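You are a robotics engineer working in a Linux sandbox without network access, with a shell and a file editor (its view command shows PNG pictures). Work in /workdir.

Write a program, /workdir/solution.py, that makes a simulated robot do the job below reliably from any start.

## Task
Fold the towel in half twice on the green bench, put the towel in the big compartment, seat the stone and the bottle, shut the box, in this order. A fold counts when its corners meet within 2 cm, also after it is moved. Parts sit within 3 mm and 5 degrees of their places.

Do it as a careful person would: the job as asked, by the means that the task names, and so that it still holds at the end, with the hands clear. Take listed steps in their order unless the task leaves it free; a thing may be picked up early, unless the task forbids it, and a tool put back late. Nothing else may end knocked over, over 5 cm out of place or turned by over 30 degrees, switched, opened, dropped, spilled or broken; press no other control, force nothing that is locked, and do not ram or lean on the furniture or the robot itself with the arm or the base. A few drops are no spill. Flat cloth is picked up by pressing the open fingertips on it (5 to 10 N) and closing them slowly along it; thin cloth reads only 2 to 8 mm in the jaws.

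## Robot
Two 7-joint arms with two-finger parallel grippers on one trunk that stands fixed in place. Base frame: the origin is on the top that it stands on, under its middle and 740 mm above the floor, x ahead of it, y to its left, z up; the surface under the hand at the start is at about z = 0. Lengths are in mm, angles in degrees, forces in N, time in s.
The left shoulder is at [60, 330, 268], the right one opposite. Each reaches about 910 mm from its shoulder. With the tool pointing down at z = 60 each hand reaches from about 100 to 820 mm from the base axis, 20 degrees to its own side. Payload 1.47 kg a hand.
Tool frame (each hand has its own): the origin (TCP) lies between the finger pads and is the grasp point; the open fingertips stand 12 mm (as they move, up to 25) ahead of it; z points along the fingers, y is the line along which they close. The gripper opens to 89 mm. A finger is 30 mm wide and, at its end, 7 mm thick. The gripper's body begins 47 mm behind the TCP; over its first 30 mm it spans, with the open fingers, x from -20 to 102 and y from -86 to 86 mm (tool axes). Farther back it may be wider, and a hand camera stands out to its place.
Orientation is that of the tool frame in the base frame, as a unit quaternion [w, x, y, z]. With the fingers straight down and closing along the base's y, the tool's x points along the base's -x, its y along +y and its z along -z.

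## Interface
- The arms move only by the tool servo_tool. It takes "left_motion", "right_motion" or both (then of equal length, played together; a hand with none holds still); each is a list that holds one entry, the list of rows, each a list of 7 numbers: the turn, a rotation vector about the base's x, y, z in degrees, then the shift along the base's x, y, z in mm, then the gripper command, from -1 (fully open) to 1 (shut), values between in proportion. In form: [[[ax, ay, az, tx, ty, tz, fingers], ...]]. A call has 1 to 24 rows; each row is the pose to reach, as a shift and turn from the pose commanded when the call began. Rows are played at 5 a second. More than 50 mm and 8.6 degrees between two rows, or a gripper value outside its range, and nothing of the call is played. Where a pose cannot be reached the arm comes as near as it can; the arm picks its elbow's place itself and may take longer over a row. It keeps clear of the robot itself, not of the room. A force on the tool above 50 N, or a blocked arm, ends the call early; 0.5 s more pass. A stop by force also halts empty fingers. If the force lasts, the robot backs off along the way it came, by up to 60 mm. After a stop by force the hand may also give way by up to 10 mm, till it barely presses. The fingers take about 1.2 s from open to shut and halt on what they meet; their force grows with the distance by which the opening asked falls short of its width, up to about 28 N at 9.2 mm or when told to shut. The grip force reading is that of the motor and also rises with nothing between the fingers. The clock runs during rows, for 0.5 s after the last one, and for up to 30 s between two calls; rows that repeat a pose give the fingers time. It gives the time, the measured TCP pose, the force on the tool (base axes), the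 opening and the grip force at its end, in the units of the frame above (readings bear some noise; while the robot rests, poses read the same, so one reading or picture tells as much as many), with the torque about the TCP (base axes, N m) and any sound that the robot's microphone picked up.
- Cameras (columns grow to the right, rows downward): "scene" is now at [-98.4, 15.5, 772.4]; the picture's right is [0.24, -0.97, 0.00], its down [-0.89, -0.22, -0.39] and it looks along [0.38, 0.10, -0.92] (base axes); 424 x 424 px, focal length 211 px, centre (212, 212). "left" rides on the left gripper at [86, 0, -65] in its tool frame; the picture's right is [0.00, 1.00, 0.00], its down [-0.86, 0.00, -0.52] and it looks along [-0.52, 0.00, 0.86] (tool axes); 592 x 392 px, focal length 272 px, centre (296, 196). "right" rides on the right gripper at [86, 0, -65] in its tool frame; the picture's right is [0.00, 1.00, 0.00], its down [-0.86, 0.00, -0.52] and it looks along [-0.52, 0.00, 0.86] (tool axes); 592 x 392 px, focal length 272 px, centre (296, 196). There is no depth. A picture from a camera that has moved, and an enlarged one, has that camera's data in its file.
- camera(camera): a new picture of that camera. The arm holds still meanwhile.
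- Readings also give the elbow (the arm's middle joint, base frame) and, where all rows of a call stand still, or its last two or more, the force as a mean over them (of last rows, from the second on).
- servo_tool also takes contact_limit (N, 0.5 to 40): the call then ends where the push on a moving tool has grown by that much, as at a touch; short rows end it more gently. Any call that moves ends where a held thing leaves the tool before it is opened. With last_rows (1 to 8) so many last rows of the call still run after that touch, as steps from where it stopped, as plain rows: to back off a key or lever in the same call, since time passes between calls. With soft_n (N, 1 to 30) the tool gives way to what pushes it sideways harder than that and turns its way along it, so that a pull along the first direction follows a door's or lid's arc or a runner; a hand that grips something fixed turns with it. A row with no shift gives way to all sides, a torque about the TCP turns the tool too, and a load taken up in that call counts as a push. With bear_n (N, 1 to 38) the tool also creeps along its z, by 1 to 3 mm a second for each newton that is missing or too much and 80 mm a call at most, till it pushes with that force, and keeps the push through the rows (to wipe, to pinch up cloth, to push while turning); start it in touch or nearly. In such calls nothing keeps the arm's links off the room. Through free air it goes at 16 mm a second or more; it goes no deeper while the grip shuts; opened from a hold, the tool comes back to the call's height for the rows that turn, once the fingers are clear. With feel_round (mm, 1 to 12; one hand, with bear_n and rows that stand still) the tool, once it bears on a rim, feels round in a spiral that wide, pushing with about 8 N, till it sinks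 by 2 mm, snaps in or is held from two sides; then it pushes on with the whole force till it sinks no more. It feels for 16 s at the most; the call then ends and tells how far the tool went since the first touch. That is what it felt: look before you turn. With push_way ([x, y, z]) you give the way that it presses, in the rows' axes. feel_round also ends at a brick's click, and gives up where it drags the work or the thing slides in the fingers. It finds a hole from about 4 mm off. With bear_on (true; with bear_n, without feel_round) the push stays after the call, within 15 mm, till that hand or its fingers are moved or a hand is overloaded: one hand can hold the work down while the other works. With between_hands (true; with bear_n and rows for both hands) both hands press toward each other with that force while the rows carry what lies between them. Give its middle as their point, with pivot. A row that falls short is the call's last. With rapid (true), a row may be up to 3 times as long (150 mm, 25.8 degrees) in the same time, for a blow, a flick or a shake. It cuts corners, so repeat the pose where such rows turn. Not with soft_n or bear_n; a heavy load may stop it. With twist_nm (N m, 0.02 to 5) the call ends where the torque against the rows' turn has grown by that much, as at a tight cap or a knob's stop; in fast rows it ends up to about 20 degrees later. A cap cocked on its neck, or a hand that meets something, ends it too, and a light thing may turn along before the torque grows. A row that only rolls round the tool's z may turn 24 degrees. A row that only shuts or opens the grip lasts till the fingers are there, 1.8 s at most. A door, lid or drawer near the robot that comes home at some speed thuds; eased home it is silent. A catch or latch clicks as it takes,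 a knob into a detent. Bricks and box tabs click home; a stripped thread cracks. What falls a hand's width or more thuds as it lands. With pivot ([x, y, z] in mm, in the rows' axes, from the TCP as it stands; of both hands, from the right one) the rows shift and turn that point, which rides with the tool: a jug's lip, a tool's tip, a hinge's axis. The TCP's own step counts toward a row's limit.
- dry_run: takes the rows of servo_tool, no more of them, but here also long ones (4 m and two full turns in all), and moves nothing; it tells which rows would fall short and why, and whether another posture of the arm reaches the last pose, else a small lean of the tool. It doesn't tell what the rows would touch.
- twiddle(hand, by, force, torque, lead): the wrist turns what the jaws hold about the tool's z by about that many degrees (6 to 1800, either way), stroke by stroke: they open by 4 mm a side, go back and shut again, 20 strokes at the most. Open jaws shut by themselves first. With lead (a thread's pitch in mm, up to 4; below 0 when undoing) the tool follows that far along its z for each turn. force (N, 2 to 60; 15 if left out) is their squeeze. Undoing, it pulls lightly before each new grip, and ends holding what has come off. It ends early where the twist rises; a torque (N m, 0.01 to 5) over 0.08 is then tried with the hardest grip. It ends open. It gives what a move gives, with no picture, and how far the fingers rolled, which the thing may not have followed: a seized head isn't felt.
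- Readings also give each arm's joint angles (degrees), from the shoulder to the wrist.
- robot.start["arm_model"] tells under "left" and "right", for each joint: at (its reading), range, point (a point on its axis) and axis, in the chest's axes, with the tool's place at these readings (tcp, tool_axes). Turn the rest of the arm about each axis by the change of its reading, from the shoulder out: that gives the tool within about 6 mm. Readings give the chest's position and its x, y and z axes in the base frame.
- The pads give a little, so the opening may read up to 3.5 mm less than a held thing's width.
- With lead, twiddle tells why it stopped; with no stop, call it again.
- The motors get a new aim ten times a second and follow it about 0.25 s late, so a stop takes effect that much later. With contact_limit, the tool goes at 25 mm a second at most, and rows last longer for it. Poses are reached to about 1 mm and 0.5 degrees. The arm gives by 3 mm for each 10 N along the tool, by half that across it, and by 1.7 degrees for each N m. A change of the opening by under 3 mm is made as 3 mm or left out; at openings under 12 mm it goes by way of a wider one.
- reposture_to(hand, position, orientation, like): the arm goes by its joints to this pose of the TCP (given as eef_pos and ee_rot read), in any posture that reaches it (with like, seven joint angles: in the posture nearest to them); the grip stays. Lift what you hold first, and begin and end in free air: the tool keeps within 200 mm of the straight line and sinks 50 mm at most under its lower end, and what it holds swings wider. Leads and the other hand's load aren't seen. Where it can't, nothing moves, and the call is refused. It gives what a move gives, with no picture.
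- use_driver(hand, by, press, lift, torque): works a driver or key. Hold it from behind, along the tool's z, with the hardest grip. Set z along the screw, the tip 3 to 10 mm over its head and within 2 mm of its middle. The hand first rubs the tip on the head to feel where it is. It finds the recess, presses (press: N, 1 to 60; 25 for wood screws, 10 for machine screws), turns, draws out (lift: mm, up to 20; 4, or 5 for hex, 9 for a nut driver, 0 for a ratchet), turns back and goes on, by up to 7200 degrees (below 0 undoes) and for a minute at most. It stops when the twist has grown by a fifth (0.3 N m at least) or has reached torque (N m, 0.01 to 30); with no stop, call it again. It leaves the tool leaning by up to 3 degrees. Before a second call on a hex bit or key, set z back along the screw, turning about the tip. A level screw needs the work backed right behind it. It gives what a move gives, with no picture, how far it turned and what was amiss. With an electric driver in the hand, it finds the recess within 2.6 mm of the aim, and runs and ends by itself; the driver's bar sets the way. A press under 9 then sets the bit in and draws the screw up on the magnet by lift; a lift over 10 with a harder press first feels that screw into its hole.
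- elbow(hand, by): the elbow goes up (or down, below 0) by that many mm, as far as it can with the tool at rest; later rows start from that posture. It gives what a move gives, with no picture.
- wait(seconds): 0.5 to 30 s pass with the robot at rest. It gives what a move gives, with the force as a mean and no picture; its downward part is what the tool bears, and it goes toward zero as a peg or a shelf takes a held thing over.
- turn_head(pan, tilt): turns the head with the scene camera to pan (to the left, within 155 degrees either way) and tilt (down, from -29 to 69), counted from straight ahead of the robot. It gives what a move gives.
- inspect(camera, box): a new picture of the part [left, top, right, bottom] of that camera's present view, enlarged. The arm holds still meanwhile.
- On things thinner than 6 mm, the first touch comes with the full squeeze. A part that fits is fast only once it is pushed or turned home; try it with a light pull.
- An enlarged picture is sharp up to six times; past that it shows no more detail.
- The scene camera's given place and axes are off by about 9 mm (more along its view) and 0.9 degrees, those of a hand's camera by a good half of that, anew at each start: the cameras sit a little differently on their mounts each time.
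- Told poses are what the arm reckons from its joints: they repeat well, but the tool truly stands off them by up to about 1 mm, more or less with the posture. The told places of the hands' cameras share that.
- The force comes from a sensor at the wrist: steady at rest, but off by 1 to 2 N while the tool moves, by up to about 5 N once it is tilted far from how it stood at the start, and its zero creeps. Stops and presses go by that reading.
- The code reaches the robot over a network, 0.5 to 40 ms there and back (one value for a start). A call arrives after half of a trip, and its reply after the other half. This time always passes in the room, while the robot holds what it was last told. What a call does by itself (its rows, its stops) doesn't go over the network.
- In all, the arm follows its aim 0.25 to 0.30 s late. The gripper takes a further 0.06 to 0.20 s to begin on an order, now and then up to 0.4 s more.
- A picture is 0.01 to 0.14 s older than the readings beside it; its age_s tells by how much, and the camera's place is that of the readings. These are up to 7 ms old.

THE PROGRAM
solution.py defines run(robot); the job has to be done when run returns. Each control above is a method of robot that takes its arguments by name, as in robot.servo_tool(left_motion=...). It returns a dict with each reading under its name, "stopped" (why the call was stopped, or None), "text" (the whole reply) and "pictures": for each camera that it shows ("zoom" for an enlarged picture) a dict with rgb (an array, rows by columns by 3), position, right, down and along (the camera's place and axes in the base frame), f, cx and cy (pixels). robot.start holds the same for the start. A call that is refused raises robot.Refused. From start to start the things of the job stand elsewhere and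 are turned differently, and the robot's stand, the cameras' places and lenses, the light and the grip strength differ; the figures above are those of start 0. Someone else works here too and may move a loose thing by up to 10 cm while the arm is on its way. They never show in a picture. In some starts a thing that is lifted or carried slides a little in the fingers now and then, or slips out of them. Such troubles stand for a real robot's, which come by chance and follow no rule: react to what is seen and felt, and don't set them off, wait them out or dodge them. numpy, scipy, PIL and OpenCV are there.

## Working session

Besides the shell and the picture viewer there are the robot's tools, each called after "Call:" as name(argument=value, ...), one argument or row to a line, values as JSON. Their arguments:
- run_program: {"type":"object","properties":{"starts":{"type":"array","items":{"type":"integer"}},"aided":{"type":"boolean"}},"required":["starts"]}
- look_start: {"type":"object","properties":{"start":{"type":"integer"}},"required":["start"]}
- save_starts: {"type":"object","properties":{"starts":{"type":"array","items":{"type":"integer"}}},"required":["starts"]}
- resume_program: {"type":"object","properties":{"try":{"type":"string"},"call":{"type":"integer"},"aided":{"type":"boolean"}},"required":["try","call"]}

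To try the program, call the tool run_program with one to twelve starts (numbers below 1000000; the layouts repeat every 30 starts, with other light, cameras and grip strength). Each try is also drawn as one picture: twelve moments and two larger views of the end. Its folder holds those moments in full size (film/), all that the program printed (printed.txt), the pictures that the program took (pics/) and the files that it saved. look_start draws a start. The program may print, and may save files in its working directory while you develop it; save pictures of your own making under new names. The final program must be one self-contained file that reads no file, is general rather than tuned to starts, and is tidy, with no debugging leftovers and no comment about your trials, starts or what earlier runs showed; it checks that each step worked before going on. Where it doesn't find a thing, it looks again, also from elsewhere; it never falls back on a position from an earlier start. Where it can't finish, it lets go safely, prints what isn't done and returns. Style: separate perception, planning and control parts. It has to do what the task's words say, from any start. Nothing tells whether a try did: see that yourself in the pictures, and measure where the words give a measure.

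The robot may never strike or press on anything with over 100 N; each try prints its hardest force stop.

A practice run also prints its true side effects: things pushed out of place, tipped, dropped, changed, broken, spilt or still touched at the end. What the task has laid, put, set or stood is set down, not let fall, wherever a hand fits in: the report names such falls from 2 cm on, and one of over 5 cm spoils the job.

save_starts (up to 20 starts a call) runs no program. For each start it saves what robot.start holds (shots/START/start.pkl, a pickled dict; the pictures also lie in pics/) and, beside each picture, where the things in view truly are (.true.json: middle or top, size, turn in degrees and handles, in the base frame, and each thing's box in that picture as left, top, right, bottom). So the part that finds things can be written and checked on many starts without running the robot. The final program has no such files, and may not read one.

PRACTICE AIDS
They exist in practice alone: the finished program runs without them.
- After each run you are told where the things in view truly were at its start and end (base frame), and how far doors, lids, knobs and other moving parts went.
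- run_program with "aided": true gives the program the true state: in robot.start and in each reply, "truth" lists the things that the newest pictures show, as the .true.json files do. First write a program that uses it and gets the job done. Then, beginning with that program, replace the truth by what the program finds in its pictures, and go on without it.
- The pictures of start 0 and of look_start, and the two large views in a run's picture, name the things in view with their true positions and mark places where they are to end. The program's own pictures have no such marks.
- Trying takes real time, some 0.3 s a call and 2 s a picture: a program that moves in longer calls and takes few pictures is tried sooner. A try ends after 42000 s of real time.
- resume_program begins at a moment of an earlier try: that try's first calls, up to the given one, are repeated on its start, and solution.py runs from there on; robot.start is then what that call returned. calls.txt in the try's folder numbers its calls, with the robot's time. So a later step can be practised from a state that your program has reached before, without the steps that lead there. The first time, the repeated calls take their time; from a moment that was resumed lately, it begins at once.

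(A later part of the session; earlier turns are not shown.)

```bash
cd /workdir && cat src/d_towel.py dev/seen.py
```

```text
# ======================================================================================
# Perception: the towel
# ======================================================================================

def blurred(image, width):
    return cv2.GaussianBlur(image, (0, 0), float(width))


def grain_of(view, point):
    """The fine pattern that a view shows on things as far away as `point`, with the same contrast all over."""
    pixel = view.pixel_size(point)
    shade = np.log(view.rgb @ np.float32([1.0, 0.6, 0.0]) + 8)
    grain = blurred(shade, 0.7 / pixel) - blurred(shade, 2.5 / pixel)
    return grain / np.sqrt(blurred(grain ** 2, 2.0 / pixel) + 1e-6)


class Relief:
    """The height of what lies on a part of the bench: that at which the grain of several views agrees."""

    LEVELS = np.arange(-6.0, 56.0)

    def __init__(self, views, grid):
        self.grid = grid
        grains = [grain_of(view, at_height(grid.points.mean((0, 1)), 0.0)) for view in views]
        shown = ([grid.show(view, grain, level) for view, grain in zip(views, grains)] for level in self.LEVELS)
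        accord = np.array([np.mean([a * b for a, b in itertools.combinations(sheets, 2)], axis=0) for sheets in shown])
        bare = np.all([grid.show(view, view.material("bench"), 0.0) > 0.99 for view in views], axis=0)
        near, wide = (np.array([blurred(sheet, width / grid.cell) for sheet in accord]) for width in (3.0, 7.0))
        smooth = ndimage.gaussian_filter1d(near + ndimage.maximum_filter1d(wide, 5, axis=0), 0.8, axis=0)
        peak = smooth[1:-1].argmax(0) + 1
        below, best, above = (np.take_along_axis(smooth, peak[None] + step, 0)[0] for step in (-1, 0, 1))
        heights = self.LEVELS[peak] + np.clip((above - below) / np.maximum(4 * best - 2 * below - 2 * above, 1e-6), -1, 1)
        self.heights = ndimage.median_filter(heights, 5) - self._ground(accord, ndimage.binary_erosion(bare, iterations=6))

    def _ground(self, accord, bare):
        """The plane on which the bare bench seems to lie."""
        offsets = self.grid.points - self.grid.points.mean((0, 1))
        terms, sectors = at_height(offsets / 300, 1.0), heading(offsets) // 30
        patches = [patch for patch in (bare & (sectors == sector) for sector in range(-6, 6)) if patch.sum() > 300]
        profiles = [accord[:13, patch].mean(1) for patch in patches]
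        levels = [np.average(self.LEVELS[:13], weights=(profile - 0.6 * profile.max()).clip(1e-9)) for profile in profiles]
        rows = np.reshape([terms[patch].mean(0) for patch in patches], (-1, 3))
        return terms @ least_squares(lambda plane: np.r_[rows @ plane - levels, 0.2 * plane], np.zeros(3), loss="soft_l1", f_scale=0.4).x

    def at(self, points):
        return self.grid.read(self.heights, points)


def crossing(first, second):
    """Where the straight lines through two runs of points meet."""
    (a, u), (b, v) = ((points.mean(0), np.linalg.svd(points - points.mean(0))[2][0]) for points in (first, second))
    return a + u * np.linalg.lstsq(np.stack([u, -v], 1), b - a, rcond=None)[0][0]


@dataclass
class Corner:
    """A corner of the towel's outline; `merit` is near 1 if it is shaped like one of the cloth's own, lying flat."""
    index: int
    point: np.ndarray
    inward: float
    merit: float


class Towel:
    """The towel as some views show it from above. Its outline runs anticlockwise with a point every millimetre."""

    def __init__(self, views, bench):
        self.views = views
        grid = Grid(bench.centre, np.ptp(bench.corners(), axis=0) / 2, 1.25)
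        bare, cover = (np.any([grid.show(view, view.material(name), 1.5) > 0.5 for view in views], axis=0) for name in ("bench", "towel"))
        cover = ndimage.binary_opening(cover & ~bare & (bench.distance(grid.points) < -8), iterations=2)
        contours = cv2.findContours(ndimage.binary_dilation(cover).astype(np.uint8), cv2.RETR_EXTERNAL, cv2.CHAIN_APPROX_NONE)[0]
        self.area = max(map(cv2.contourArea, contours), default=0.0) * grid.cell ** 2
        if self.area < 3000:
            raise Trouble("the towel is not in view")
        points = ndimage.gaussian_filter1d(grid.place(max(contours, key=cv2.contourArea)[::-1, 0]), 1.5, axis=0, mode="wrap")
        lengths = np.r_[0, np.cumsum(norm(np.diff(points, axis=0)))]
        self.outline = np.stack([np.interp(np.arange(0, lengths[-1]), lengths, values) for values in points.T], -1)
        self.prism = bounding_rect(self.outline, 50.0)
        self.free = grid.read(bare, self.outline - 4 * direction(self.inward(np.arange(len(self.outline)), 4))) > 0.5

    @cached_property
    def relief(self):
        low, high = self.outline.min(0), self.outline.max(0)
        return Relief(self.views[:3], Grid((low + high) / 2, (high - low) / 2 + 40, 1.1))

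    def at(self, index):
        return self.outline[np.asarray(index, int) % len(self.outline)]

    def inward(self, index, reach=15):
        return heading(left_of(self.at(index + reach) - self.at(index - reach)))

    def depth_inside(self, point):
        return cv2.pointPolygonTest(self.outline.astype(np.float32), tuple(map(float, point[:2])), True)

    def thinness(self, frame):
        """Near 1 if the cloth round a frame is a single layer on the bench."""
        patch = Rect(frame[:2], frame[2], (22.0, 26.0)).lattice(4)
        return 1 / (1 + (max(np.percentile(self.relief.at(patch), 60) - 2.5, 0.0) / 3.5) ** 2)

    def bend(self, index, reach):
        return wrap(self.inward(index + reach // 2 + 2, reach // 2) - self.inward(index - reach // 2 - 2, reach // 2))

    def straight_run(self, index, way):
        """How far the outline runs straight from a corner on, forwards (way 1) or backwards (-1)."""
        for length in range(20, 320, 5):
            points = self.at(index + way * np.arange(5, length))
            if np.abs((points - points[0]) @ left_of(unit(points[-1] - points[0]))).max() > 1.5 + length / 50:
                break
        return length - 5

    def smooth_run(self, index, way):
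        """How far the outline runs from a corner on before it has a kink, as where an edge dives under a fold."""
        lengths = np.arange(25, 320)
        return int(lengths[(np.abs(self.bend(index + way * lengths, 10)) > 33) | (lengths == 319)][0])

    @cached_property
    def corners(self):
        bends = self.bend(np.arange(len(self.outline)), 16)
        corners = []
        for index in np.flatnonzero((bends > 45) & (bends == ndimage.maximum_filter1d(bends, 31, mode="wrap"))):
            runs = [self.straight_run(index, way) for way in (-1, 1)]
            legs = [self.at(index + way * np.arange(5, min(run, 45))) for way, run in zip((-1, 1), runs)]
            point, ways = crossing(*legs), [unit(leg[-1] - leg[0]) for leg in legs]
            angle = np.degrees(np.arccos(ways[0] @ ways[1]))
            faults = [(angle - 90) / (14 if angle > 90 else 40), max(norm(point - self.at(index)) - 3, 0) / 6,
                      *(max(1 - run / 50, 0) for run in runs), 3 * (1 - self.free.take(index + np.arange(-30, 31), mode="wrap").mean())]
            corners.append(Corner(index, point, heading(sum(ways)), 1 / (1 + np.square(faults).sum())))
        return sorted(corners, key=lambda corner: -corner.merit)

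    def corner_near(self, point, inward, reach):
        """The corner that lies near a point and opens about that way, or None."""
        return next((corner for corner in self.corners if corner.merit > 0.1
                     and norm(corner.point - point) < reach and abs(wrap(corner.inward - inward)) < 30), None)

    def seen_from(self, frame):
        return Rect(frame[:2], frame[2], (0, 0)).inward(self.outline)

    def edge_ahead(self, frame, lane):
        """How far ahead of a frame the cloth begins, within `lane` to either side; negative if the frame lies on it."""
        ahead, aside = self.seen_from(frame).T
        facing = np.abs(wrap(self.inward(np.arange(len(ahead)), 6) - frame[2])) < 50
        chosen = self.free & facing & (np.abs(aside) < lane)
        if chosen.sum() < 8:
            raise Trouble("an edge of the towel is not where it should be")
        return np.median(ahead[chosen])

    def square_corner(self, guess):
        """The frame at which two edges would meet; like the `guess`, it faces into the cloth between them."""
        ahead = [self.edge_ahead(placed(placed(guess, 0.0, 0.0, 45 * side), 0.0, -40.0 * side), 25.0) for side in (1, -1)]
        return placed(guess, (ahead[0] + ahead[1]) / np.sqrt(2), (ahead[0] - ahead[1]) / np.sqrt(2))

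    def is_seen_by(self, view):
        """Whether a later view still shows the outline where it was."""
        shift = 8 * direction(self.inward(np.arange(len(self.outline))))
        inner, outer = (view.project(at_height(self.outline + side * shift, 1.5)) for side in (1, -1))
        towel, bench = view.material("towel"), view.material("bench")
        right, wrong = view.sample(towel, inner) * view.sample(bench, outer), view.sample(bench, inner)
        return right @ self.free + 10 > 0.7 * wrong @ self.free
from views import *
import re, lib
lib.note=lambda *a:None
def state(r,n):
    st=pickle.load(open(f'/workdir/runs/{r}/s{n:03d}.pkl','rb')); b=Rect(**st['bench']); th={k:Thing(k,Pose(**p)) for k,p in st['things'].items()}
    pt,nr=st['wall']; room=Room(b,[(pt+20*nr,nr)],{k:t.prism for k,t in th.items()})
    s=st['stroke'] and (Stroke(**st['stroke'][0]),st['stroke'][1])
    return st,room,th,s
def V(r,ns): return [load(f'/workdir/runs/{r}/v{n:03d}.pkl') for n in ns]
def seen_states(r):
    L=open(f'/workdir/runs/{r}/log.txt').read().split('\n'); out=[]
    for f in sorted(glob.glob(f'/workdir/runs/{r}/s[0-9]*.pkl'),key=lambda f:int(os.path.basename(f)[1:-4])):
        n=int(os.path.basename(f)[1:-4]); st=pickle.load(open(f,'rb'))
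        if 'views' not in st: continue
        i=[k for k,l in enumerate(L) if l.startswith(f'[{n} ') and 'seen' in l]
        nxt=None
        for l in L[i[0]+1:] if i else []:
            if ' seen' in l: break
            if 'COURSE' in l: nxt=l; break
        bites=eval(re.search(r'(\[\[.*\]\])',nxt)[1]) if nxt else []
        kind=re.search(r"kind='(\w+)'",nxt)[1]+' '+re.search(r"\) (\d+)\.\d+ \[\[",nxt)[1] if nxt else ''
        out.append((n,st,bites,kind))
    return out
def top(v,c,half=230,cell=1.25,z=1.5):
    g=Grid(c,half,cell); im=np.ascontiguousarray(np.clip(g.show(v,v.rgb,z)*1.3,0,255).astype(np.uint8)[::-1]); H=im.shape[0]
    def P(p): q=g.cells(np.asarray(p,float)); q[...,1]=H-1-q[...,1]; return q.round().astype(np.int32) if q.ndim>1 else tuple(int(x) for x in q.round())
    return im,P
def hmap(R,c,half=200,cell=1.25,top=40):
    g=Grid(c,half,cell); h=R.at(g.points)[::-1]
    return np.ascontiguousarray(cv2.applyColorMap((np.sqrt(np.clip((h+1)/top,0,1))*255).astype(np.uint8),cv2.COLORMAP_TURBO)[...,::-1])
if __name__=='__main__':
  ims=[]; H='h' in sys.argv
  for r in [a for a in sys.argv[1:] if a!='h']:
    r,_,only=r.partition(':')
    for n,st,bites,kind in seen_states(r):
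        if only and str(n) not in only.split(','): continue
        views=V(r,st['views'])
        try: T=Towel(views,Rect(**st['bench']))
        except Trouble: continue
        im,P=top(views[2],T.prism.centre,220,1.55); L=[im]
        if H:
            hm=hmap(T.relief,T.prism.centre,220,1.55); m=np.zeros(hm.shape[:2],np.uint8); cv2.fillPoly(m,[P(T.outline)],1); L.append(hm*m[...,None])
        for c in T.corners[:5]: cv2.circle(im,P(c.point),3,(0,255,255)); cv2.putText(im,f'{min(c.merit,.9):.1f}'[1:],P(c.point),0,0.4,(255,255,255))
        for k in views[0].truth.get('towel',{}).get('own_corners',[]): cv2.circle(im,P(k),2,(255,255,0),-1)
        for b in bites: cv2.line(im,P(placed(np.array(b),-20)[:2]),P(placed(np.array(b),20)[:2]),(0,0,255),2)
        cv2.putText(im,f'{r[9:]}:{n} {kind}',(3,14),0,0.5,(255,255,0)); ims+=L
  save(ims,6)
```

```bash
cd /workdir && cat > dev/lg.sh <<'E'
#!/bin/bash
# usage: lg.sh RUN [pattern]
grep -E "${2:-COURSE|TOWEL|span|resting|TROUBLE|bitten}" runs/$1/log.txt | sed -e 's/Stroke(kind=//; s/Jaw(hand=//g; s/np.float64//g; s/, to_and_fro=/ /; s/offsets=//; s/width=//; s/length=//; s/side=//g; s/lean=//g; s/\.0\b//g; s/, /,/g; s/TOWEL //; s/array//g' | cut -c1-200
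E
chmod +x dev/lg.sh; for s in 1 3 5 6; do echo "=== $s"; dev/lg.sh 113_start$s "COURSE|TOWEL [^r]|released|TROUBLE|bitten|level"; done
```

```text
=== 1
[47 62s] seen  open 0.28 top 58 [[220,-220,1],[170,-253,15],[188,-258,22],[314,-128,1]] dist [19,50,60,132,181,191]
[69 132s] COURSE 'spread',(0,),150,325 False) ('left',1,0),) 104.92 [[324,-198,-161]] [ 440. -286. -210.]
[79 154s] bitten [(2.9,5.1)]
[100 188s] seen spread open 0.39 top 42 [[196,-64,1],[312,-42,1],[136,71,1],[-31,-64,1]] dist [118,148,209,215,227,343]
[100 188s] COURSE 'halve',(80,-80),300,300 False) ('right',1,16),'left',-1,0)) 97.34 [[439,-216,-119],[334,-161,-119]] [ 374.  -44. -120.]
[110 227s] bitten [(2.3,21.5),(4.4,3.7)]
[135 277s] seen spread open 0.78 top 45 [[65,-81,10],[258,-103,30],[242,164,1],[-61,118,1]] dist [194,236,267,302,306,388]
[135 277s] COURSE 'halve',(80,-80),300,300 False) ('right',1,0),'left',-1,0)) 17.15 [[518,-130,-174],[494,34,-170]] [ 506. -110. -180.]
[144 302s] bitten [(2.9,6.9),(2.3,22.2)]
[150 312s] aim open 0.57 top 101 [[2,-151,1],[7,152,10],[85,143,91],[81,-126,87]] dist [79,82,269,288,303,306]
[170 340s] seen halve open 0.52 top 20 [[1,-151,1],[4,153,2],[2,147,2],[5,-146,3]] dist [6,6,293,298,299,304]
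[170 340s] COURSE 'flip',(-75,),150,(308.9336215598969) False) ('right',1,0),) 7.19 [[440,32,-91]] [515.5  47.6 -90.6]
[177 351s] level 0 -0.12 8.8
[179 355s] bitten [(3.9,2.5)]
[181 359s] peeled 0.00 open 0.31 top 138 [[163,51,118],[281,74,4],[276,77,4],[160,45,134]] dist [6,7,116,120,120,124]
[186 363s] landed 1 open 0.26 top 57 [[-17,-23,9],[-1,-1,2],[-6,1,3],[-1,-40,17]] dist [5,23,26,27,39,41]
[191 371s] released open 0.26 top 35 [[-14,-24,17],[-1,-2,4],[-6,1,4],[-5,-36,18]] dist [6,15,26,26,34,37]
[196 379s] wiped open 0.25 top 24 [[-23,-13,7],[-11,-2,3],[-13,0,3],[3,-33,3]] dist [3,16,16,33,35,38]
[212 400s] TROUBLE the fingers met something under the towel
[228 419s] seen halve open 0.25 top 24 [[10,132,6],[-1,144,2],[-3,142,4],[31,158,3]] dist [3,16,16,34,34,37]
[228 419s] COURSE 'spread',(49,-39),238,325 False) ('right',1,12),'left',-1,12)) 135.72 [[505,-225,-176],[505,-136,-182]] [ 506.  -88. -195.]
[238 445s] bitten [(3.6,5.4),(3.1,21.7)]
[262 482s] seen spread open 0.29 top 48 [[-22,56,1],[104,-38,2],[72,-101,1],[-3,91,1]] dist [40,71,158,168,183,206]
[262 482s] COURSE 'spread',(0,),150,325 False) ('left',1,0),) 112.85 [[507,-123,162]] [ 506. -132.  150.]
[272 507s] bitten [(2.9,8.2)]
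[292 541s] seen spread open 0.43 top 37 [[-8,21,1],[219,-37,1],[299,-33,1],[172,40,1]] dist [80,91,146,180,234,311]
[292 541s] COURSE 'spread',(39,-49),238,325 False) ('left',1,12),'right',-1,12)) 95.63 [[366,-75,101],[450,-110,58]] [374. -66. 105.]
[303 572s] bitten [(2.1,7.6),(3.6,4.7)]
[327 610s] seen spread open 0.54 top 42 [[-24,-57,1],[194,-64,2],[245,84,1],[40,106,2]] dist [157,175,206,218,230,304]
[327 610s] COURSE 'spread',(80,-80),300,325 False) ('right',1,7),'left',1,0)) 132.51 [[458,-56,-177],[415,99,-140]] [ 506.   22. -180.]
[337 637s] bitten [(2.3,21.9),(3.1,2.3)]
[361 682s] seen spread open 0.83 top 29 [[6,99,1],[5,-119,4],[266,-147,6],[211,150,1]] dist [211,218,262,302,339,358]
[380 720s] TROUBLE stopped (right hand): the held thing left the tool; the commanded pose is now the measured one
[407 766s] COURSE 'halve',(80,-80),300,300 False) ('right',1,0),'left',-1,0)) 53.36 [[273,-175,99],[434,-148,101]] [352.  22. 120.]
[417 786s] bitten [(2.3,21.8),(2.3,16.6)]
[423 796s] aim open 0.54 top 101 [[7,-145,11],[12,144,19],[90,145,96],[75,-124,82]] dist [72,77,269,275,288,301]
[440 819s] seen halve open 0.5 top 22 [[3,-145,1],[-4,152,5],[-4,147,5],[6,-145,3]] dist [4,4,293,293,297,297]
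[440 819s] COURSE 'flip',(-75,),150,(309.0552257327056) False) ('left',1,0),) 7.19 [[438,159,-146]] [ 490.9  103.6 -146.2]
[447 829s] level 0 -0.21 7
[449 834s] bitten [(3.1,21.7)]
[451 838s] peeled 0.00 open 0.3 top 139 [[136,62,127],[280,69,10],[275,72,9],[133,55,118]] dist [6,8,139,143,144,148]
[456 842s] landed 0 open 0.25 top 54 [[-27,-31,50],[0,-2,6],[-6,0,6],[-41,-31,39]] dist [6,14,37,39,47,50]
[461 849s] released open 0.25 top 40 [[-9,-14,29],[0,-2,6],[-7,0,6],[-31,-21,31]] dist [7,14,15,23,32,36]
[466 857s] wiped open 0.25 top 37 [[-14,-5,15],[-1,-3,6],[-8,0,6],[-26,-29,16]] dist [7,8,13,27,35,36]
[485 881s] felt [5.4 4.3 0. ] open 0.25 top 37 [[-12,-5,7],[0,-3,5],[-7,1,4],[-24,-28,14]] dist [8,8,13,26,34,36]
[502 902s] seen flip open 0.25 top 37 [[-12,-5,7],[0,-3,5],[-7,1,4],[-24,-28,14]] dist [8,8,13,26,34,36]
=== 3
[52 76s] seen  open 0.29 top 60 [[339,-185,1],[356,-121,7],[337,-122,7],[261,-284,1]] dist [19,63,66,126,179,189]
[89 153s] COURSE 'spread',(0,),150,325 False) ('left',-1,0),) 119.81 [[238,-215,30]] [ 352. -352.   75.]
[99 178s] bitten [(3.2,3.2)]
[120 210s] seen spread open 0.4 top 42 [[216,-59,1],[320,13,3],[86,-31,1],[-24,-69,1]] dist [116,127,133,239,240,354]
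[120 210s] COURSE 'spread',(80,-80),300,325 False) ('right',1,7),'left',1,0)) 78.52 [[417,-323,166],[451,-164,171]] [ 484. -198.  195.]
[130 244s] bitten [(3.5,3.5),(4,4.3)]
[158 297s] seen spread open 0.95 top 19 [[-76,-127,2],[202,-167,1],[263,131,3],[-41,161,0]] dist [281,290,305,305,408,426]
[158 297s] COURSE 'halve',(80,-80),300,300 False) ('left',1,0),'right',-1,16)) 60.58 [[250,-158,-5],[266,-325,5]] [ 308. -242.    0.]
[169 330s] bitten [(2.4,28.4),(2.4,28)]
[175 341s] aim open 0.56 top 103 [[1,150,1],[79,128,89],[91,-135,101],[5,-151,6]] dist [80,87,263,288,299,301]
[193 366s] seen halve open 0.49 top 18 [[-5,151,1],[-1,147,3],[-1,-137,10],[4,-151,2]] dist [6,15,284,288,298,302]
[193 366s] COURSE 'flip',(75,),150,(309.92022070488787) False) ('right',1,0),) 8.86 [[375,-96,-89]] [299.5 -80.5 -89.3]
[200 378s] level 0 -0.04 7.4
[202 383s] bitten [(4.8,18)]
[204 386s] peeled 0.00 open 0.28 top 133 [[117,-66,114],[116,-60,120],[271,-75,9],[285,-69,1]] dist [6,15,154,156,168,169]
[209 391s] landed -0 open 0.25 top 54 [[-55,11,33],[-48,13,35],[-11,1,2],[-3,7,1]] dist [7,10,39,45,45,52]
[214 397s] released open 0.25 top 36 [[-1,4,12],[9,7,8],[-12,0,1],[-3,7,1]] dist [4,11,11,12,12,22]
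[219 406s] wiped open 0.26 top 31 [[-7,9,4],[-3,10,1],[-21,7,3],[-13,14,1]] dist [4,8,11,11,14,18]
[238 430s] felt [4.2 3.3 0. ] open 0.26 top 31 [[-7,9,4],[-3,10,1],[-21,7,3],[-13,14,1]] dist [4,8,11,11,14,18]
[240 434s] TROUBLE stopped in row 1 (right hand): the arm was blocked (forearm on something outside); the commanded pose is now the measured one
[241 435s] TROUBLE stopped in row 1 (right hand): the arm was blocked (forearm on something outside); the commanded pose is now the measured one
[254 447s] seen flip open 0.26 top 31 [[-7,9,4],[-3,10,1],[-21,7,3],[-13,14,1]] dist [4,8,11,11,14,18]
[262 454s] COURSE 'stow',(0,),150,300 False) ('right',-1,0),) 6.94 [[315,-374,44]] [252.   52.  209.4]
[269 466s] level 0 -0.08 6.7
[271 471s] bitten [(4.5,17)]
[273 473s] peeled 0.00 open 0.17 top 110 [[84,-1,110],[84,-3,86],[84,9,80],[84,2,76]] dist [1,3,4,8,11,12]
[279 493s] released open 0.26 top 33 [[-105,-4,20],[-111,-3,11],[-112,7,13],[-112,3,7]] dist [4,5,6,9,10,13]
[304 525s] felt [ 9.5  9.8 10.7 11.2] open 0.27 top 33 [[-106,-1,15],[-112,-3,8],[-113,7,9],[-115,3,7]] dist [5,6,6,9,11,11]
[310 532s] stowed open 0.27 top 33 [[-106,-1,15],[-112,-3,8],[-113,7,9],[-115,3,7]] dist [5,6,6,9,11,11]
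=== 5
[52 78s] seen  open 0.26 top 59 [[270,50,1],[282,113,26],[289,98,42],[212,-70,1]] dist [17,52,64,133,185,196]
[62 123s] TROUBLE the stone is not in the fingers
[85 160s] COURSE 'spread',(0,),150,325 False) ('right',-1,0),) 105.01 [[179,-6,38]] [110.  66.  15.]
[95 181s] bitten [(2.4,22)]
[114 209s] seen spread open 0.47 top 46 [[215,-74,1],[319,38,4],[85,53,1],[-29,-68,1]] dist [153,166,182,235,244,363]
[132 246s] COURSE 'halve',(80,-80),300,300 False) ('right',1,0),'left',-1,16)) 67.37 [[168,17,104],[297,50,105]] [286. -22. 105.]
[141 271s] bitten [(3.1,2.5),(2.4,22.3)]
[165 315s] seen spread open 0.83 top 28 [[18,-112,1],[278,-153,6],[265,124,1],[-24,105,1]] dist [221,263,277,290,342,397]
[165 315s] COURSE 'spread',(39,-49),238,325 False) ('right',1,12),'left',-1,12)) 68.52 [[455,-13,-180],[451,98,-178]] [ 440.    0. -180.]
[176 348s] bitten [(3.1,3.7),(2.9,5.2)]
[198 385s] seen spread open 0.71 top 33 [[-4,61,1],[-29,-124,1],[265,-127,1],[281,120,1]] dist [187,248,291,294,328,395]
[198 385s] COURSE 'halve',(80,-80),300,300 False) ('left',-1,0),'right',-1,7)) 77.41 [[399,115,-92],[240,103,-89]] [286.  88. -90.]
[209 412s] bitten [(2.4,23),(2.9,6.3)]
[233 460s] seen spread open 0.9 top 30 [[274,122,1],[-27,145,1],[-32,-135,1],[240,-179,1]] dist [276,280,302,303,400,420]
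[233 460s] COURSE 'halve',(80,-80),300,300 False) ('right',1,0),'left',-1,0)) 41.54 [[403,-94,172],[419,68,178]] [418. -44. 180.]
[243 484s] bitten [(5.3,3.7),(5.3,2.7)]
[249 494s] aim open 0.58 top 101 [[91,140,84],[78,-127,84],[1,-153,1],[5,152,6]] dist [81,86,267,288,305,307]
[266 517s] seen halve open 0.51 top 18 [[4,149,3],[3,-145,3],[0,-153,1],[3,152,1]] dist [3,9,293,296,302,305]
[284 546s] COURSE 'flip',(75,),150,(309.3077710584595) False) ('right',-1,0),) 7.26 [[355,-181,92]] [ 430.9 -194.2   91.5]
[291 555s] level 0 0.23 8.7
[293 560s] bitten [(6,4.8)]
[295 563s] peeled 0.00 open 0.38 top 130 [[101,-40,116],[280,-71,3],[289,-73,1],[40,-80,7]] dist [9,73,182,191,240,249]
[300 568s] landed -0 open 0.31 top 43 [[-69,53,42],[-8,4,3],[0,1,1],[-158,-11,1]] dist [9,78,87,110,150,159]
[305 574s] released open 0.32 top 38 [[-68,64,15],[-8,4,3],[0,1,1],[-152,-9,1]] dist [9,85,93,112,144,153]
[310 584s] wiped open 0.3 top 85 [[-6,31,78],[-4,2,3],[0,3,1],[-139,-8,1]] dist [4,29,29,136,139,140]
[329 608s] felt [4.4 4.2 0. ] open 0.31 top 36 [[38,14,14],[-2,2,3],[2,2,1],[-128,0,1]] dist [4,38,42,126,130,167]
[345 629s] seen flip open 0.31 top 36 [[38,14,14],[-2,2,3],[2,2,1],[-128,0,1]] dist [4,38,42,126,130,167]
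[353 637s] COURSE 'spread',(0,),150,325 False) ('right',-1,0),) 4.75 [[356,31,270]] [132. -22.  15.]
[363 659s] bitten [(3.6,2.5)]
[386 701s] seen spread open 0.23 top 50 [[99,-6,1],[194,-46,1],[209,-6,1],[94,53,1]] dist [42,59,103,110,129,140]
[386 701s] COURSE 'spread',(0,),150,325 False) ('right',-1,0),) 129.61 [[320,13,-170]] [ 132.  -22. -345.]
[396 729s] bitten [(3.1,3.5)]
[401 744s] TROUBLE the towel is not in the fingers
[417 765s] seen spread open 0.22 top 62 [[135,-18,19],[228,-62,17],[320,35,1],[123,53,2]] dist [72,103,134,156,192,198]
[417 765s] COURSE 'spread',(80,-80),300,325 False) ('left',1,7),'right',1,0)) 129.84 [[421,82,-114],[247,49,-50]] [264. 132. -90.]
[429 794s] bitten [(0,18.5),(3.6,4.3)]
[429 794s] TROUBLE the towel is not in the fingers
[449 821s] seen spread open 0.24 top 61 [[141,-30,21],[237,-72,19],[326,51,1],[128,36,9]] dist [67,104,152,153,199,202]
[449 821s] COURSE 'spread',(0,),150,325 False) ('right',-1,0),) 119.59 [[421,45,168]] [418.   0. 165.]
[459 843s] bitten [(7.2,20.7)]
[480 878s] seen spread open 0.38 top 57 [[239,39,24],[12,84,11],[-3,-65,1],[261,-14,2]] dist [57,150,232,264,267,269]
=== 6
[57 75s] seen  open 0.28 top 51 [[379,-208,1],[401,-161,12],[402,-211,26],[313,-344,1]] dist [23,50,52,151,160,203]
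[77 127s] COURSE 'shift',(0,),300,300 False) ('left',-1,0),) 113.43 [[310,-252,130]] [ 370.3 -252.1  129.8]
[102 164s] seen  open 0.26 top 52 [[418,-206,1],[441,-158,11],[441,-210,26],[376,-345,1]] dist [23,52,53,145,150,198]
[102 164s] COURSE 'spread',(0,),150,325 False) ('right',-1,0),) 109.69 [[334,-286,45]] [ 440. -330.   90.]
[110 186s] bitten [(2,28.1)]
[129 212s] seen spread open 0.46 top 36 [[275,-51,1],[294,98,6],[161,21,18],[-29,-69,1]] dist [135,150,154,210,305,364]
[129 212s] COURSE 'halve',(80,-80),300,300 False) ('right',1,0),'left',-1,0)) 26.17 [[497,-290,-182],[492,-122,-173]] [ 484. -198. -180.]
[139 235s] bitten [(4.8,4.1),(4,3.4)]
[149 253s] aim open 0.56 top 100 [[79,-145,91],[1,-153,1],[1,152,1],[69,126,84]] dist [73,78,271,288,305,307]
[167 277s] seen halve open 0.5 top 19 [[2,-147,3],[1,-153,1],[1,152,1],[1,146,3]] dist [6,6,293,299,299,305]
[185 307s] COURSE 'flip',(75,),150,(309.84545561480394) False) ('right',-1,0),) 7.19 [[405,-342,89]] [ 479.7 -357.1   89.3]
[192 318s] level 0 -0.09 8.2
[194 322s] bitten [(3.2,7.6)]
[196 326s] peeled 0.00 open 0.31 top 134 [[280,-72,3],[286,-73,1],[120,-44,121],[121,-53,123]] dist [6,9,159,162,165,168]
[201 331s] landed -1 open 0.26 top 50 [[-1,4,3],[-1,2,1],[-38,24,31],[-38,17,30]] dist [2,7,39,40,42,43]
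[206 337s] released open 0.27 top 42 [[-1,4,3],[-1,2,1],[-17,35,15],[11,28,24]] dist [2,27,29,29,35,37]
[211 347s] wiped open 0.27 top 40 [[-19,4,3],[-20,2,1],[-33,36,15],[-1,27,14]] dist [2,29,31,34,36,37]
[230 371s] felt [ 3. -0.  0.] open 0.27 top 40 [[-19,4,3],[-19,2,1],[-33,36,15],[-1,26,12]] dist [2,28,30,34,36,38]
[244 385s] seen flip open 0.27 top 40 [[-19,4,3],[-19,2,1],[-33,36,15],[-1,26,12]] dist [2,28,30,34,36,38]
[252 392s] COURSE 'spread',(0,),150,325 False) ('right',-1,0),) 8.68 [[409,-130,270]] [ 440. -330.   90.]
[260 409s] bitten [(9.6,23)]
[284 443s] seen spread open 0.44 top 37 [[265,6,2],[274,20,9],[-21,86,6],[55,-59,1]] dist [17,164,220,233,297,302]
[284 443s] COURSE 'halve',(80,-80),300,300 False) ('left',1,0),'right',-1,0)) 66.37 [[406,-122,-21],[372,-284,-3]] [ 330. -220.    0.]
[295 470s] bitten [(10.4,23.2),(2.3,28.2)]
[301 481s] aim open 0.57 top 104 [[6,151,6],[116,151,90],[89,-136,92],[9,-149,13]] dist [81,110,289,299,300,319]
[319 504s] seen halve open 0.51 top 18 [[7,153,3],[9,149,13],[-15,-149,6],[-17,-150,5]] dist [2,4,298,299,302,303]
[319 504s] COURSE 'flip',(75,),150,(311.45308412971997) False) ('right',1,0),) 9.65 [[401,-87,-95]] [327.6 -65.6 -95.3]
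[326 514s] level 0 -0.36 7.4
[328 518s] bitten [(10,23.3)]
[330 522s] peeled 0.00 open 0.29 top 132 [[100,-34,111],[118,-55,132],[285,-71,6],[286,-74,5]] dist [3,28,168,169,189,191]
[335 527s] landed -2 open 0.25 top 48 [[-56,12,23],[-3,21,32],[-2,9,10],[-2,7,6]] dist [2,12,14,53,54,54]
[340 533s] released open 0.26 top 26 [[0,1,21],[4,11,2],[-3,8,3],[-2,6,1]] dist [2,5,8,8,8,11]
[345 542s] wiped open 0.27 top 25 [[-16,5,22],[-9,19,3],[-16,14,2],[-15,11,1]] dist [3,6,8,9,10,15]
[358 559s] TROUBLE stopped in row 2 (right hand): the arm was blocked (forearm on something outside); the commanded pose is now the measured one
[360 563s] TROUBLE stopped in row 1 (right hand): the arm was blocked (forearm on something outside); the commanded pose is now the measured one
[361 564s] TROUBLE stopped in row 1 (right hand): the arm was blocked (forearm on something outside); the commanded pose is now the measured one
[376 578s] seen halve open 0.27 top 25 [[-27,-138,6],[-26,-144,1],[-16,-139,2],[-19,-137,1]] dist [4,6,8,10,11,11]
[394 612s] COURSE 'spread',(0,),150,325 False) ('right',-1,0),) 143.16 [[359,-365,79]] [ 440. -330.   90.]
[402 626s] bitten [(10,23.7)]
[422 653s] seen spread open 0.3 top 25 [[-29,71,8],[-31,70,1],[-14,55,1],[118,59,1]] dist [2,22,23,132,147,149]
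[422 653s] COURSE 'spread',(0,),150,325 False) ('right',-1,0),) 144.17 [[435,-343,97]] [ 396. -374.   90.]
[430 668s] bitten [(10,21.6)]
[449 694s] seen spread open 0.39 top 27 [[-25,15,1],[121,22,1],[333,-4,1],[256,51,1]] dist [95,138,146,214,283,359]
[449 694s] COURSE 'spread',(0,),150,325 False) ('right',-1,0),) 135.88 [[443,-78,-133]] [ 396. -374. -270.]
[457 715s] bitten [(4.8,2.9)]
[477 744s] seen spread open 0.44 top 34 [[287,86,1],[203,-26,2],[-20,-37,1],[102,-38,3]] dist [102,122,140,223,223,331]
```

```bash
cd /workdir && cat dev/res.py dev/side.py dev/e10.py dev/e21.py dev/e24.py; which gcc g++ cc clang tcc; python3 -c "import mujoco" ; python3 -c "import numba"; ls runs | tr '\n' ' ' | cut -c1-3000
```

```text
import os, json, fcntl
def pop_variant():
    with open('/workdir/dev/queue.json', 'r+') as f:
        fcntl.flock(f, fcntl.LOCK_EX); q = json.load(f); v = q.pop(0); f.seek(0); f.truncate(); json.dump(q, f)
    return v
def restore(robot, path):
    d = pickle.load(open('/workdir/runs/' + path, 'rb'))
    place = _S['place'] = Workplace(Spy(robot))
    place.bench, place.wall = Rect(**d['bench']), d['wall']
    place.things = {n: Thing(n, Pose(**p)) for n, p in d['things'].items()}
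    place.eyes.mounts = d['mounts']
    for t in robot.start.get('truth') or []: _S['truth'][t['name']] = t
    return place, d.get('stroke') and (Stroke(**{k: v for k, v in d['stroke'][0].items() if k in Stroke.__dataclass_fields__}), d['stroke'][1])
def keep(place, stroke=None, station=None):
    pickle.dump(dict(bench=vars(place.bench), wall=place.wall, things={n: vars(t.pose) for n, t in place.things.items()}, mounts=place.eyes.mounts, stroke=stroke and (vars(stroke), station)), open(f"s{_S['calls']:03d}.pkl", 'wb'))
def KK(): return np.array(_S['truth']['towel']['own_corners'], float)
def tw(tag, frame=None, out=print):
    t = _S['truth'].get('towel'); K = KK(); D = norm(K[:, None] - K)
    L = K if frame is None else np.c_[Rect(frame[:2], frame[2], (0, 0)).inward(K), K[:, 2]]
    out(tag, 'top', int(t['top_z']), str(L.round().astype(int).tolist()).replace(' ', ''), *np.sort(D[np.triu_indices(4, 1)]).round().astype(int)[[1, 5]])
FILM = []
def snap(place, hand, box=None, tag=''):
    r = place.arms.robot
    out = r.inspect(camera=hand, box=box) if box else r.camera(camera=hand)
    im = np.ascontiguousarray(list(out['pictures'].values())[0]['rgb']).astype(np.uint8)
    im = cv2.resize(im, (int(im.shape[1] * 300 / im.shape[0]), 300), interpolation=cv2.INTER_AREA)
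    cv2.putText(im, tag, (4, 14), 0, 0.5, (255, 255, 0)); FILM.append(im)
    ims = FILM + [np.zeros_like(FILM[0])] * (-len(FILM) % 4 * (len(FILM) > 4)); w = max(i.shape[1] for i in ims)
    ims = [np.pad(i, ((0, 0), (0, w - i.shape[1]), (0, 0))) for i in ims]
    cv2.imwrite('strip.png', np.vstack([np.hstack(ims[i:i + 4]) for i in range(0, len(ims), 4)])[..., ::-1])
def side_cam(place, hand, target, az, busy, dist=300.):
    """Puts a hand's camera low, looking at target along heading az (about)."""
    best = None
    for d, p, da in itertools.product((dist, dist + 60, dist - 50), (40, 30, 20), (0, 15, -15, 30, -30, 50, -50)):
        axes = tool_axes(az + da, p); look = axes @ np.array([-0.52, 0, 0.86])
        pose = Pose(target - d * look - axes @ [86., 0, -65.], axes); q = upright_posture(hand, pose)
        if np.isnan(q).any(): continue
        m = min(posture_gap(hand, q, place.room.without('towel'), busy) - 5, posture_margin(hand, q, place.room), arms_gap({hand: q, other(hand): busy}) - 40)
        c = abs(da) + (40 - p) * 2 + abs(d - dist) / 5
        if m > 0 and (best is None or c < best[0]): best = c, q
    if best: place.go(hand, best[1]); place.eyes.look(hand)
    return best and best[0]
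def zoom(place, hand, target, r=60., tag=''):
    v = place.eyes.last[hand]; p = v.project(target); k = r / v.pixel_size(target)
    snap(place, hand, [int(x) for x in (max(p[0] - k, 0), max(p[1] - .75 * k, 0), p[0] + k, p[1] + .75 * k)], tag)
def smooth(place, jaw, frame, V):
    """Anchor finger at frame, the other one sweeps ahead."""
    arms, hand = place.arms, jaw.hand; w0, w1, h = V.get('w0', 14.), V.get('w1', 88.), V.get('sh', 2.5)
    def P(w, z): return jaw.pose(np.r_[placed(frame, w / 2 + 3.5), z, np.degrees(np.arctan2(h, w + 7))], w)
    arms.grip({hand: w0}); arms.move({hand: P(w0, 60.)}); arms.move({hand: P(w0, 22.)}, settle=1); arms.move({hand: P(w0, 7.)}, step=6., contact_limit=5.)
    ws = np.r_[[w0] * 3, np.linspace(w0, w1, 11)[1:], w1]
    arms.play({hand: [P(w, 7.) for w in ws]}, {hand: ws}, bear_n=V.get('sF', 5.))
    arms.move({hand: P(w1, 110.)}, step=20.)
def mk(place, stance):
    f = Folder.__new__(Folder); f.place, f.arms, f.eyes, f.stance = place, place.arms, place.eyes, stance; return f
def best_jaw(place, states, room=None):
    room = room or place.room.without('towel'); out = []
    for jaw in [Jaw(h, s) for h in HANDS for s in (1, -1)]:
        q = upright_posture(jaw.hand, jaw.pose(states[0][0]))
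        if not np.isnan(q).any(): out.append((way_margin((jaw,), {jaw.hand: q}, states, room), jaw))
    return max(out, key=lambda o: o[0], default=(-999, None))
def over(place, f, frames, W):
    jaw = f.stance[0]; hand = jaw.hand
    place.rest(other(hand)); place.rise(hand); place.arms.grip({hand: W}); f.state = np.c_[frames, [90.], [0.]]; place.travel(hand, jaw.pose(f.state[0], W))
def level(f, fr, rub, share=0.):
    arms, hand = f.arms, f.hands[0]; out = []
    f._glide([rub.state(fr, rub.first, 30.0)], 20.0, settle=3); m0 = np.array(arms.reply[hand + '_moment']); f0 = arms.force(hand)
    f._glide([rub.state(fr, rub.first, 3.)], 6.0, contact_limit=6.0)
    for k in range(5):
        f._play([rub.state(fr, rub.first, 3. if k == 0 else 0.)] * 4, bear_n=rub.force)
        F = arms.force(hand) - f0; M = 1000 * (np.array(arms.reply[hand + '_moment']) - m0) - np.cross(-tip_length(rub.first) * UP, F)
        e = M[:2] @ left_of(direction(fr[0, 2])) / max(F[2], 2) / (rub.first / 2 + 3.5); out.append((round(rub.heel, 2), round(float(e), 2), round(float(F[2]))))
        if abs(e - share) < 0.2: break
        rub = replace(rub, heel=rub.heel - 0.6 * float(np.clip(e - share, -1.2, 1.2)))
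    print('level', out); return rub
def pinch(place, f, ref, rub, V):
    arms, hand = place.arms, f.hands[0]; lo, hi = V.get('ok', (2.9, 4.5))
    for k in range(V.get('tries', 4)):
        fr = placed(ref, (0, 4, -4, 6, -6)[k], (0, 12, -12, 6, -6)[k])[None]
        rub = level(f, fr, rub, V.get('share', 0.)); ws = rub.openings[3:]; f._play([rub.state(fr, w, 0.) for w in ws], ws, bear_n=rub.force)
        f._play([f._at_height(4.)] * 3); place.eyes.look(hand); tw(f'bit {arms.width(hand)}', ref)
        if lo < arms.width(hand) < hi or k == V.get('tries', 4) - 1: break
        zoom(place, hand, arms.pose(hand).point, 30., 'jam')
        ws = rub.openings[:1:-1]; f._play([rub.state(fr, w, 1.) for w in ws], ws, bear_n=V.get('rF', 5.)); f._glide([f._at_height(44.)], 20.); place.eyes.look(hand); tw('undone', ref)
    snap(place, hand, None, 'bit'); f._play([f.state])
def ridge(place, ref, V, tag=''):
    arms = place.arms; rub = Rub(V.get('W', 60.), 0., V.get('drift', 0.), V.get('h', 0.), V.get('F', 8.))
    S = lambda a, z, t=0.: np.r_[placed(ref, a), z, t][None]
    way = [S(*k) for k in V['way']]; m, jaw = best_jaw(place, [S(0, 0), *way]); hand = jaw.hand; f = mk(place, (jaw,)); print(jaw, round(m))
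    over(place, f, ref[None], rub.first); cam = other(hand); target = at_height(placed(ref, 40.)[:2], 70.)
    c = V.get('side', 1) and side_cam(place, cam, target, ref[2] + 90 * V.get('az', 1), arms.joints(hand), 380.)
    if c is None or not V.get('side', 1): cam = 'scene'; place.eyes.look(cam)
    pinch(place, f, ref, rub, V)
    for part in V['parts']:
        if len(part) > 2: f._play(way[part[0]:part[1]] + way[part[1] - 1:part[1]], rapid=True)
        else: f._glide(way[part[0]:part[1]], V.get('step', 16.), settle=1)
        zoom(place, cam, target, 150., str(part)); tw(str(part), ref)
    ws = np.linspace(0, V.get('rel', 50.), 6)[1:]; s = f.state; f._play([np.c_[placed(s, w / 2), s[:, 3:]] for w in ws], ws); f._glide([f._at_height(70.)], 15.); snap(place, hand, None, 'rel'); tw('rel', ref); f.let_go()
def run(robot):
  try:
    V = pop_variant()
    place, (stroke, station) = restore(robot, V.get('state', '068_start19/s035.pkl')); arms = place.arms
    T = place.towel = Towel([place.eyes.look(V.get('cam', 'right'))], place.bench)
    K = KK(); near, far = ([2, 3], [0, 1])[::V.get('end', 1)]
    a, b = K[near, :2].mean(0), K[far, :2].mean(0); side = np.sign((T.prism.centre - a) @ left_of(b - a))
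    ref = placed(np.r_[(a + b) / 2, heading(b - a)], 0., side * V.get('inset', 70.)); tw('pre', ref)
    ridge(place, ref, V)
    place.find_towel(placed(ref, 70.)[:2]); keep(place, stroke, station); snap(place, [h for h in HANDS if np.abs(arms.joints(h) - resting_posture(h)).max() > 3][0]); print('calls', _S['calls'], ref)
  except Exception: print(traceback.format_exc()[-400:])
def flip2(place, f, hold, V):
    arms = place.arms; st, L, side = hold.station, hold.stroke.length, hold.stroke.side; off = side * V.get('off', 75.)
    bite = placed(hold.bites[0], V.get('deep', 0.), off - side * 75.)
    def S(a, z, t=0., s=None): return np.r_[placed(st if s is None else s, a, off), z, t][None]
    tilt, zl, gap = V.get('tilt', 0.), V.get('zl', 8.), V.get('gap', 35.)
    ang = np.linspace(0, np.pi, 21); keys = list(zip(34 + (L - 34 - gap) * (1 - np.cos(ang)) / 2, 8 + V.get('H', 105) * np.sin(ang) ** V.get('pw', 1.4), tilt * np.clip((ang / np.pi - 0.4) / 0.35, 0, 1)))
    way = [S(*k) for k in keys]; room = place.room.without('towel'); out = []
    for jaw in [Jaw(h, s) for h in HANDS for s in (1, -1)]:
        q = upright_posture(jaw.hand, jaw.pose(way[0][0]))
        if not np.isnan(q).any(): m = way_margin((jaw,), {jaw.hand: q}, way[::2], room); out.append((min(m, 10) + (20 if m > 0 and jaw.side * side == V.get('cs', -1) else 0), jaw))
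    m, jaw = max(out, key=lambda o: o[0]); hand = jaw.hand; f.stance = (jaw,); print(jaw.hand, jaw.side * side, round(m), end=' ')
    rub = Rub(V.get('W', 55.), 0., V.get('dr', 0.35), V.get('h', 2.), 8.); fr = bite[None]
    over(place, f, fr, rub.first); idle = f._touch(fr, rub); f._rub(fr, f._level(fr, rub, idle)); f._play([f.state] * 3); print('w', arms.width(hand), end=' ')
    f._glide(way[:16], 32., settle=2)
    tips = f._see(hand).square_corner(*hold.stroke.tips(st)); st = placed(np.r_[tips[:2], st[2]], -L); along = L - gap; end = placed(st, L)
    f._glide([S(along - 15, zl + 28, tilt), S(along, zl, tilt)], 14., settle=1)
    for _ in range(2):
        e = f._see(hand).edge_ahead(placed(st, along, off, 180.), 60.); print('gap', round(-e), end=' ')
        if -e - gap < 3: break
        along += min(-e - gap, 20.) * V.get('gain', 1.2); f._glide([S(along - 3, zl + 14, tilt), S(along, zl, tilt)], 14., settle=1)
    snap(place, hand, None, 'landed'); tw('landed', end)
    f._release(V.get('rel', 50.), V.get('rd', 0.)); f._glide([S(L - 70, 80.)], 20.); snap(place, hand, None, 'rel'); tw('rel', end)
    T = f._see(hand); tips = T.square_corner(tips)
    for a, c, t, h in V.get('wipes', []):
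        rub = replace(WIPE, heel=h); fr = placed(np.r_[tips[:2], st[2]], -a, side * c, -side * t)[None]
        f._glide([rub.state(fr, 14., 70.)], 30.); f._play([f.state], [14.]); f._touch(fr, rub); f._rub(fr, rub); f._glide([np.c_[f.state[:, :3], [80.], [0.]]], 20.); snap(place, hand, None, 'wipe'); tw('wipe', end)
    return tips
def run(robot):
  try:
    V = pop_variant()
    place, _ = restore(robot, '093_start8/s233.pkl'); arms = place.arms
    f = mk(place, (Jaw('right', 1), Jaw('left', 1))); st = np.array([443.9, -217.5, 180.66])
    for h in HANDS: arms.opening[h] = 0.
    f.state = widened(HALVE.state(np.array([440., -220, 180]), 110., 85.), 200.85)
    left, right = (f._see(hand).corner_near(tips[:2], tips[2], 75.0) for hand, tips in zip(f.hands, HALVE.tips(st)))
    st = np.r_[(left.point + right.point) / 2, st[2] + wrap(heading(left_of(right.point - left.point)) - st[2])]
    def S(a, z, t): s = widened(HALVE.state(st, a, z), 200.85); s[:, 4] = t; return s
    tw('aim', st); print(st)
    a, z, t = V.get('hl', (31., 7., 0.))
    f._glide([S(a + 15, z + 28, t), S(a, z, t)], 14., settle=1); snap(place, 'right', None, 'held'); tw('held', st); print([Rect(st[:2], st[2], (0, 0)).inward(arms.pose(h).point) for h in f.hands]); f._release(V.get('hrel', 60.), V.get('hrd', -0.5)); f._glide([S(30., 90., 0.)], 30.); snap(place, 'right', None, 'halve'); tw('halve', st)
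    for a, c in V.get('pats', []):
        rub = Rub(V.get('pw0', 14.), 0., 0., 0., 3.); fr = widened(HALVE.state(st, a, 0.), 2 * c)[:, :3]
        f._glide([rub.state(fr, rub.first, 60.)], 30.); f._play([f.state], [rub.first]); f._touch(fr, rub); f._play([f.state] * 3, bear_n=3.); f._glide([f._at_height(70.)], 30.); snap(place, 'right', None, 'pat'); tw('pat', st)
    f.let_go()
    if V.get('flip', 1):
        T = place.towel = Towel([place.look_at(at_height(HALVE.middle(st), 0.), 450.)], place.bench)
        hold = [h for h in folded_holds(T, HALVE, st) if h.stroke.side == V.get('end', 1)][0]
        flip2(place, f, hold, V)
  except Exception: print(traceback.format_exc()[-400:])
def run(robot):
  try:
    V = pop_variant()
    place, (_, st) = restore(robot, '110_start19/s064.pkl'); arms = place.arms; jaws, state = pickle.load(open('/workdir/runs/110_start19/held.pkl', 'rb'))
    f = mk(place, tuple(Jaw(**j) for j in jaws)); f.state = state; span = f.span - V.get('slack', 0.)
    for h in HANDS: arms.opening[h] = 0.
    def S(a, z, t=0.): s = widened(HALVE.state(st, a, z), span); s[:, 4] = t; return s
    left, right = (f._see(hand).corner_near(tips[:2], tips[2], 95.0) for hand, tips in zip(f.hands, HALVE.tips(st)))
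    st = np.r_[(left.point + right.point) / 2, st[2] + wrap(heading(left_of(right.point - left.point)) - st[2])]
    a, z, t = V['hl']
    f._glide([S(a + V.get('pre', 15), z + 28, t), S(a, z, t)], 14., settle=1)
    f._release(V.get('hrel', 60.), V.get('hrd', -0.5)); f._glide([S(30., 90., 0.)], 30.); snap(place, 'left', None, 'halve'); tw('halve', st)
    if V.get('flip', 1):
        f.let_go(); T = place.towel = Towel([place.look_at(at_height(HALVE.middle(st), 0.), 450.)], place.bench)
        hold = [h for h in folded_holds(T, HALVE, st) if h.stroke.side == V.get('end', 1)][0]
        flip2(place, f, hold, V)
  except Exception: print(traceback.format_exc()[-300:])
002_start1 003_start0 004_start0 005_start0 006_start4 007_start4 008_start0 009_start0 010_start7 011_start19 012_start19 013_start19 014_start19 015_start19 016_start19 017_start19 018_start19 019_start19 020_start19 021_start19 022_start19 023_start19 024_start19 025_start19 026_start19 027_start19 028_start19 029_start19 030_start19 031_start19 032_start19 033_start0 033_start13 033_start3 034_start0 034_start2 034_start4 034_start5 035_start1 035_start10 035_start11 035_start12 035_start13 035_start14 035_start17 035_start19 035_start3 035_start6 035_start7 035_start8 036_start17 036_start19 037_start1 037_start10 037_start11 037_start13 037_start17 037_start19 037_start7 037_start8 038_start0 038_start1 038_start11 038_start14 038_start16 038_start17 038_start18 038_start2 038_start5 038_start7 038_start8 038_start9 039_start19 039_start4 040_start19 041_start19 042_start19 043_start19 044_start19 045_start19 046_start19 047_start19 048_start19 049_start19 050_start19 051_start19 052_start19 053_start19 054_start19 055_start19 056_start19 057_start19 058_start19 059_start19 060_start19 061_start19 062_start19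 063_start19 064_start19 065_start19 066_start19 067_start19 068_start19 069_start19 070_start19 071_start19 072_start19 073_start19 074_start19 075_start19 076_start19 077_start19 078_start19 079_start19 080_start0 080_start1 080_start2 080_start4 081_start19 082_start19 083_start19 084_start19 085_start19 086_start19 087_start19 088_start19 089_start19 090_start19 091_start0 091_start1 091_start2 091_start3 091_start5 091_start7 092_start0 092_start1 092_start2 092_start5 093_start0 093_start12 093_start15 093_start17 093_start2 093_start3 093_start5 093_start8 094_start12 095_start17 096_start19 097_start8 098_start8 099_start8 100_start8 101_start8 102_start8 103_start8 104_start8 105_start8 106_start8 107_start8 108_start8 109_start8 110_start19 111_start19 112_start19 113_start0 113_start1 113_start10 113_start11 113_start2 113_start3 113_start4 113_start5 113_start6 113_start7 113_start8 113_start9 which: no gcc in (/usr/local/sbin:/usr/local/bin:/usr/sbin:/usr/bin:/sbin:/bin)
which: no g++ in (/usr/local/sbin:/usr/local/bin:/usr/sbin:/usr/bin:/sbin:/bin)
which: no cc in (/usr/local/sbin:/usr/local/bin:/usr/sbin:/usr/bin:/sbin:/bin)
which: no clang in (/usr/local/sbin:/usr/local/bin:/usr/sbin:/usr/bin:/sbin:/bin)
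which: no tcc in (/usr/local/sbin:/usr/local/bin:/usr/sbin:/usr/bin:/sbin:/bin)
Traceback (most recent call last):
  File "<string>", line 1, in <module>
    import numba
ModuleNotFoundError: No module named 'numba'
```

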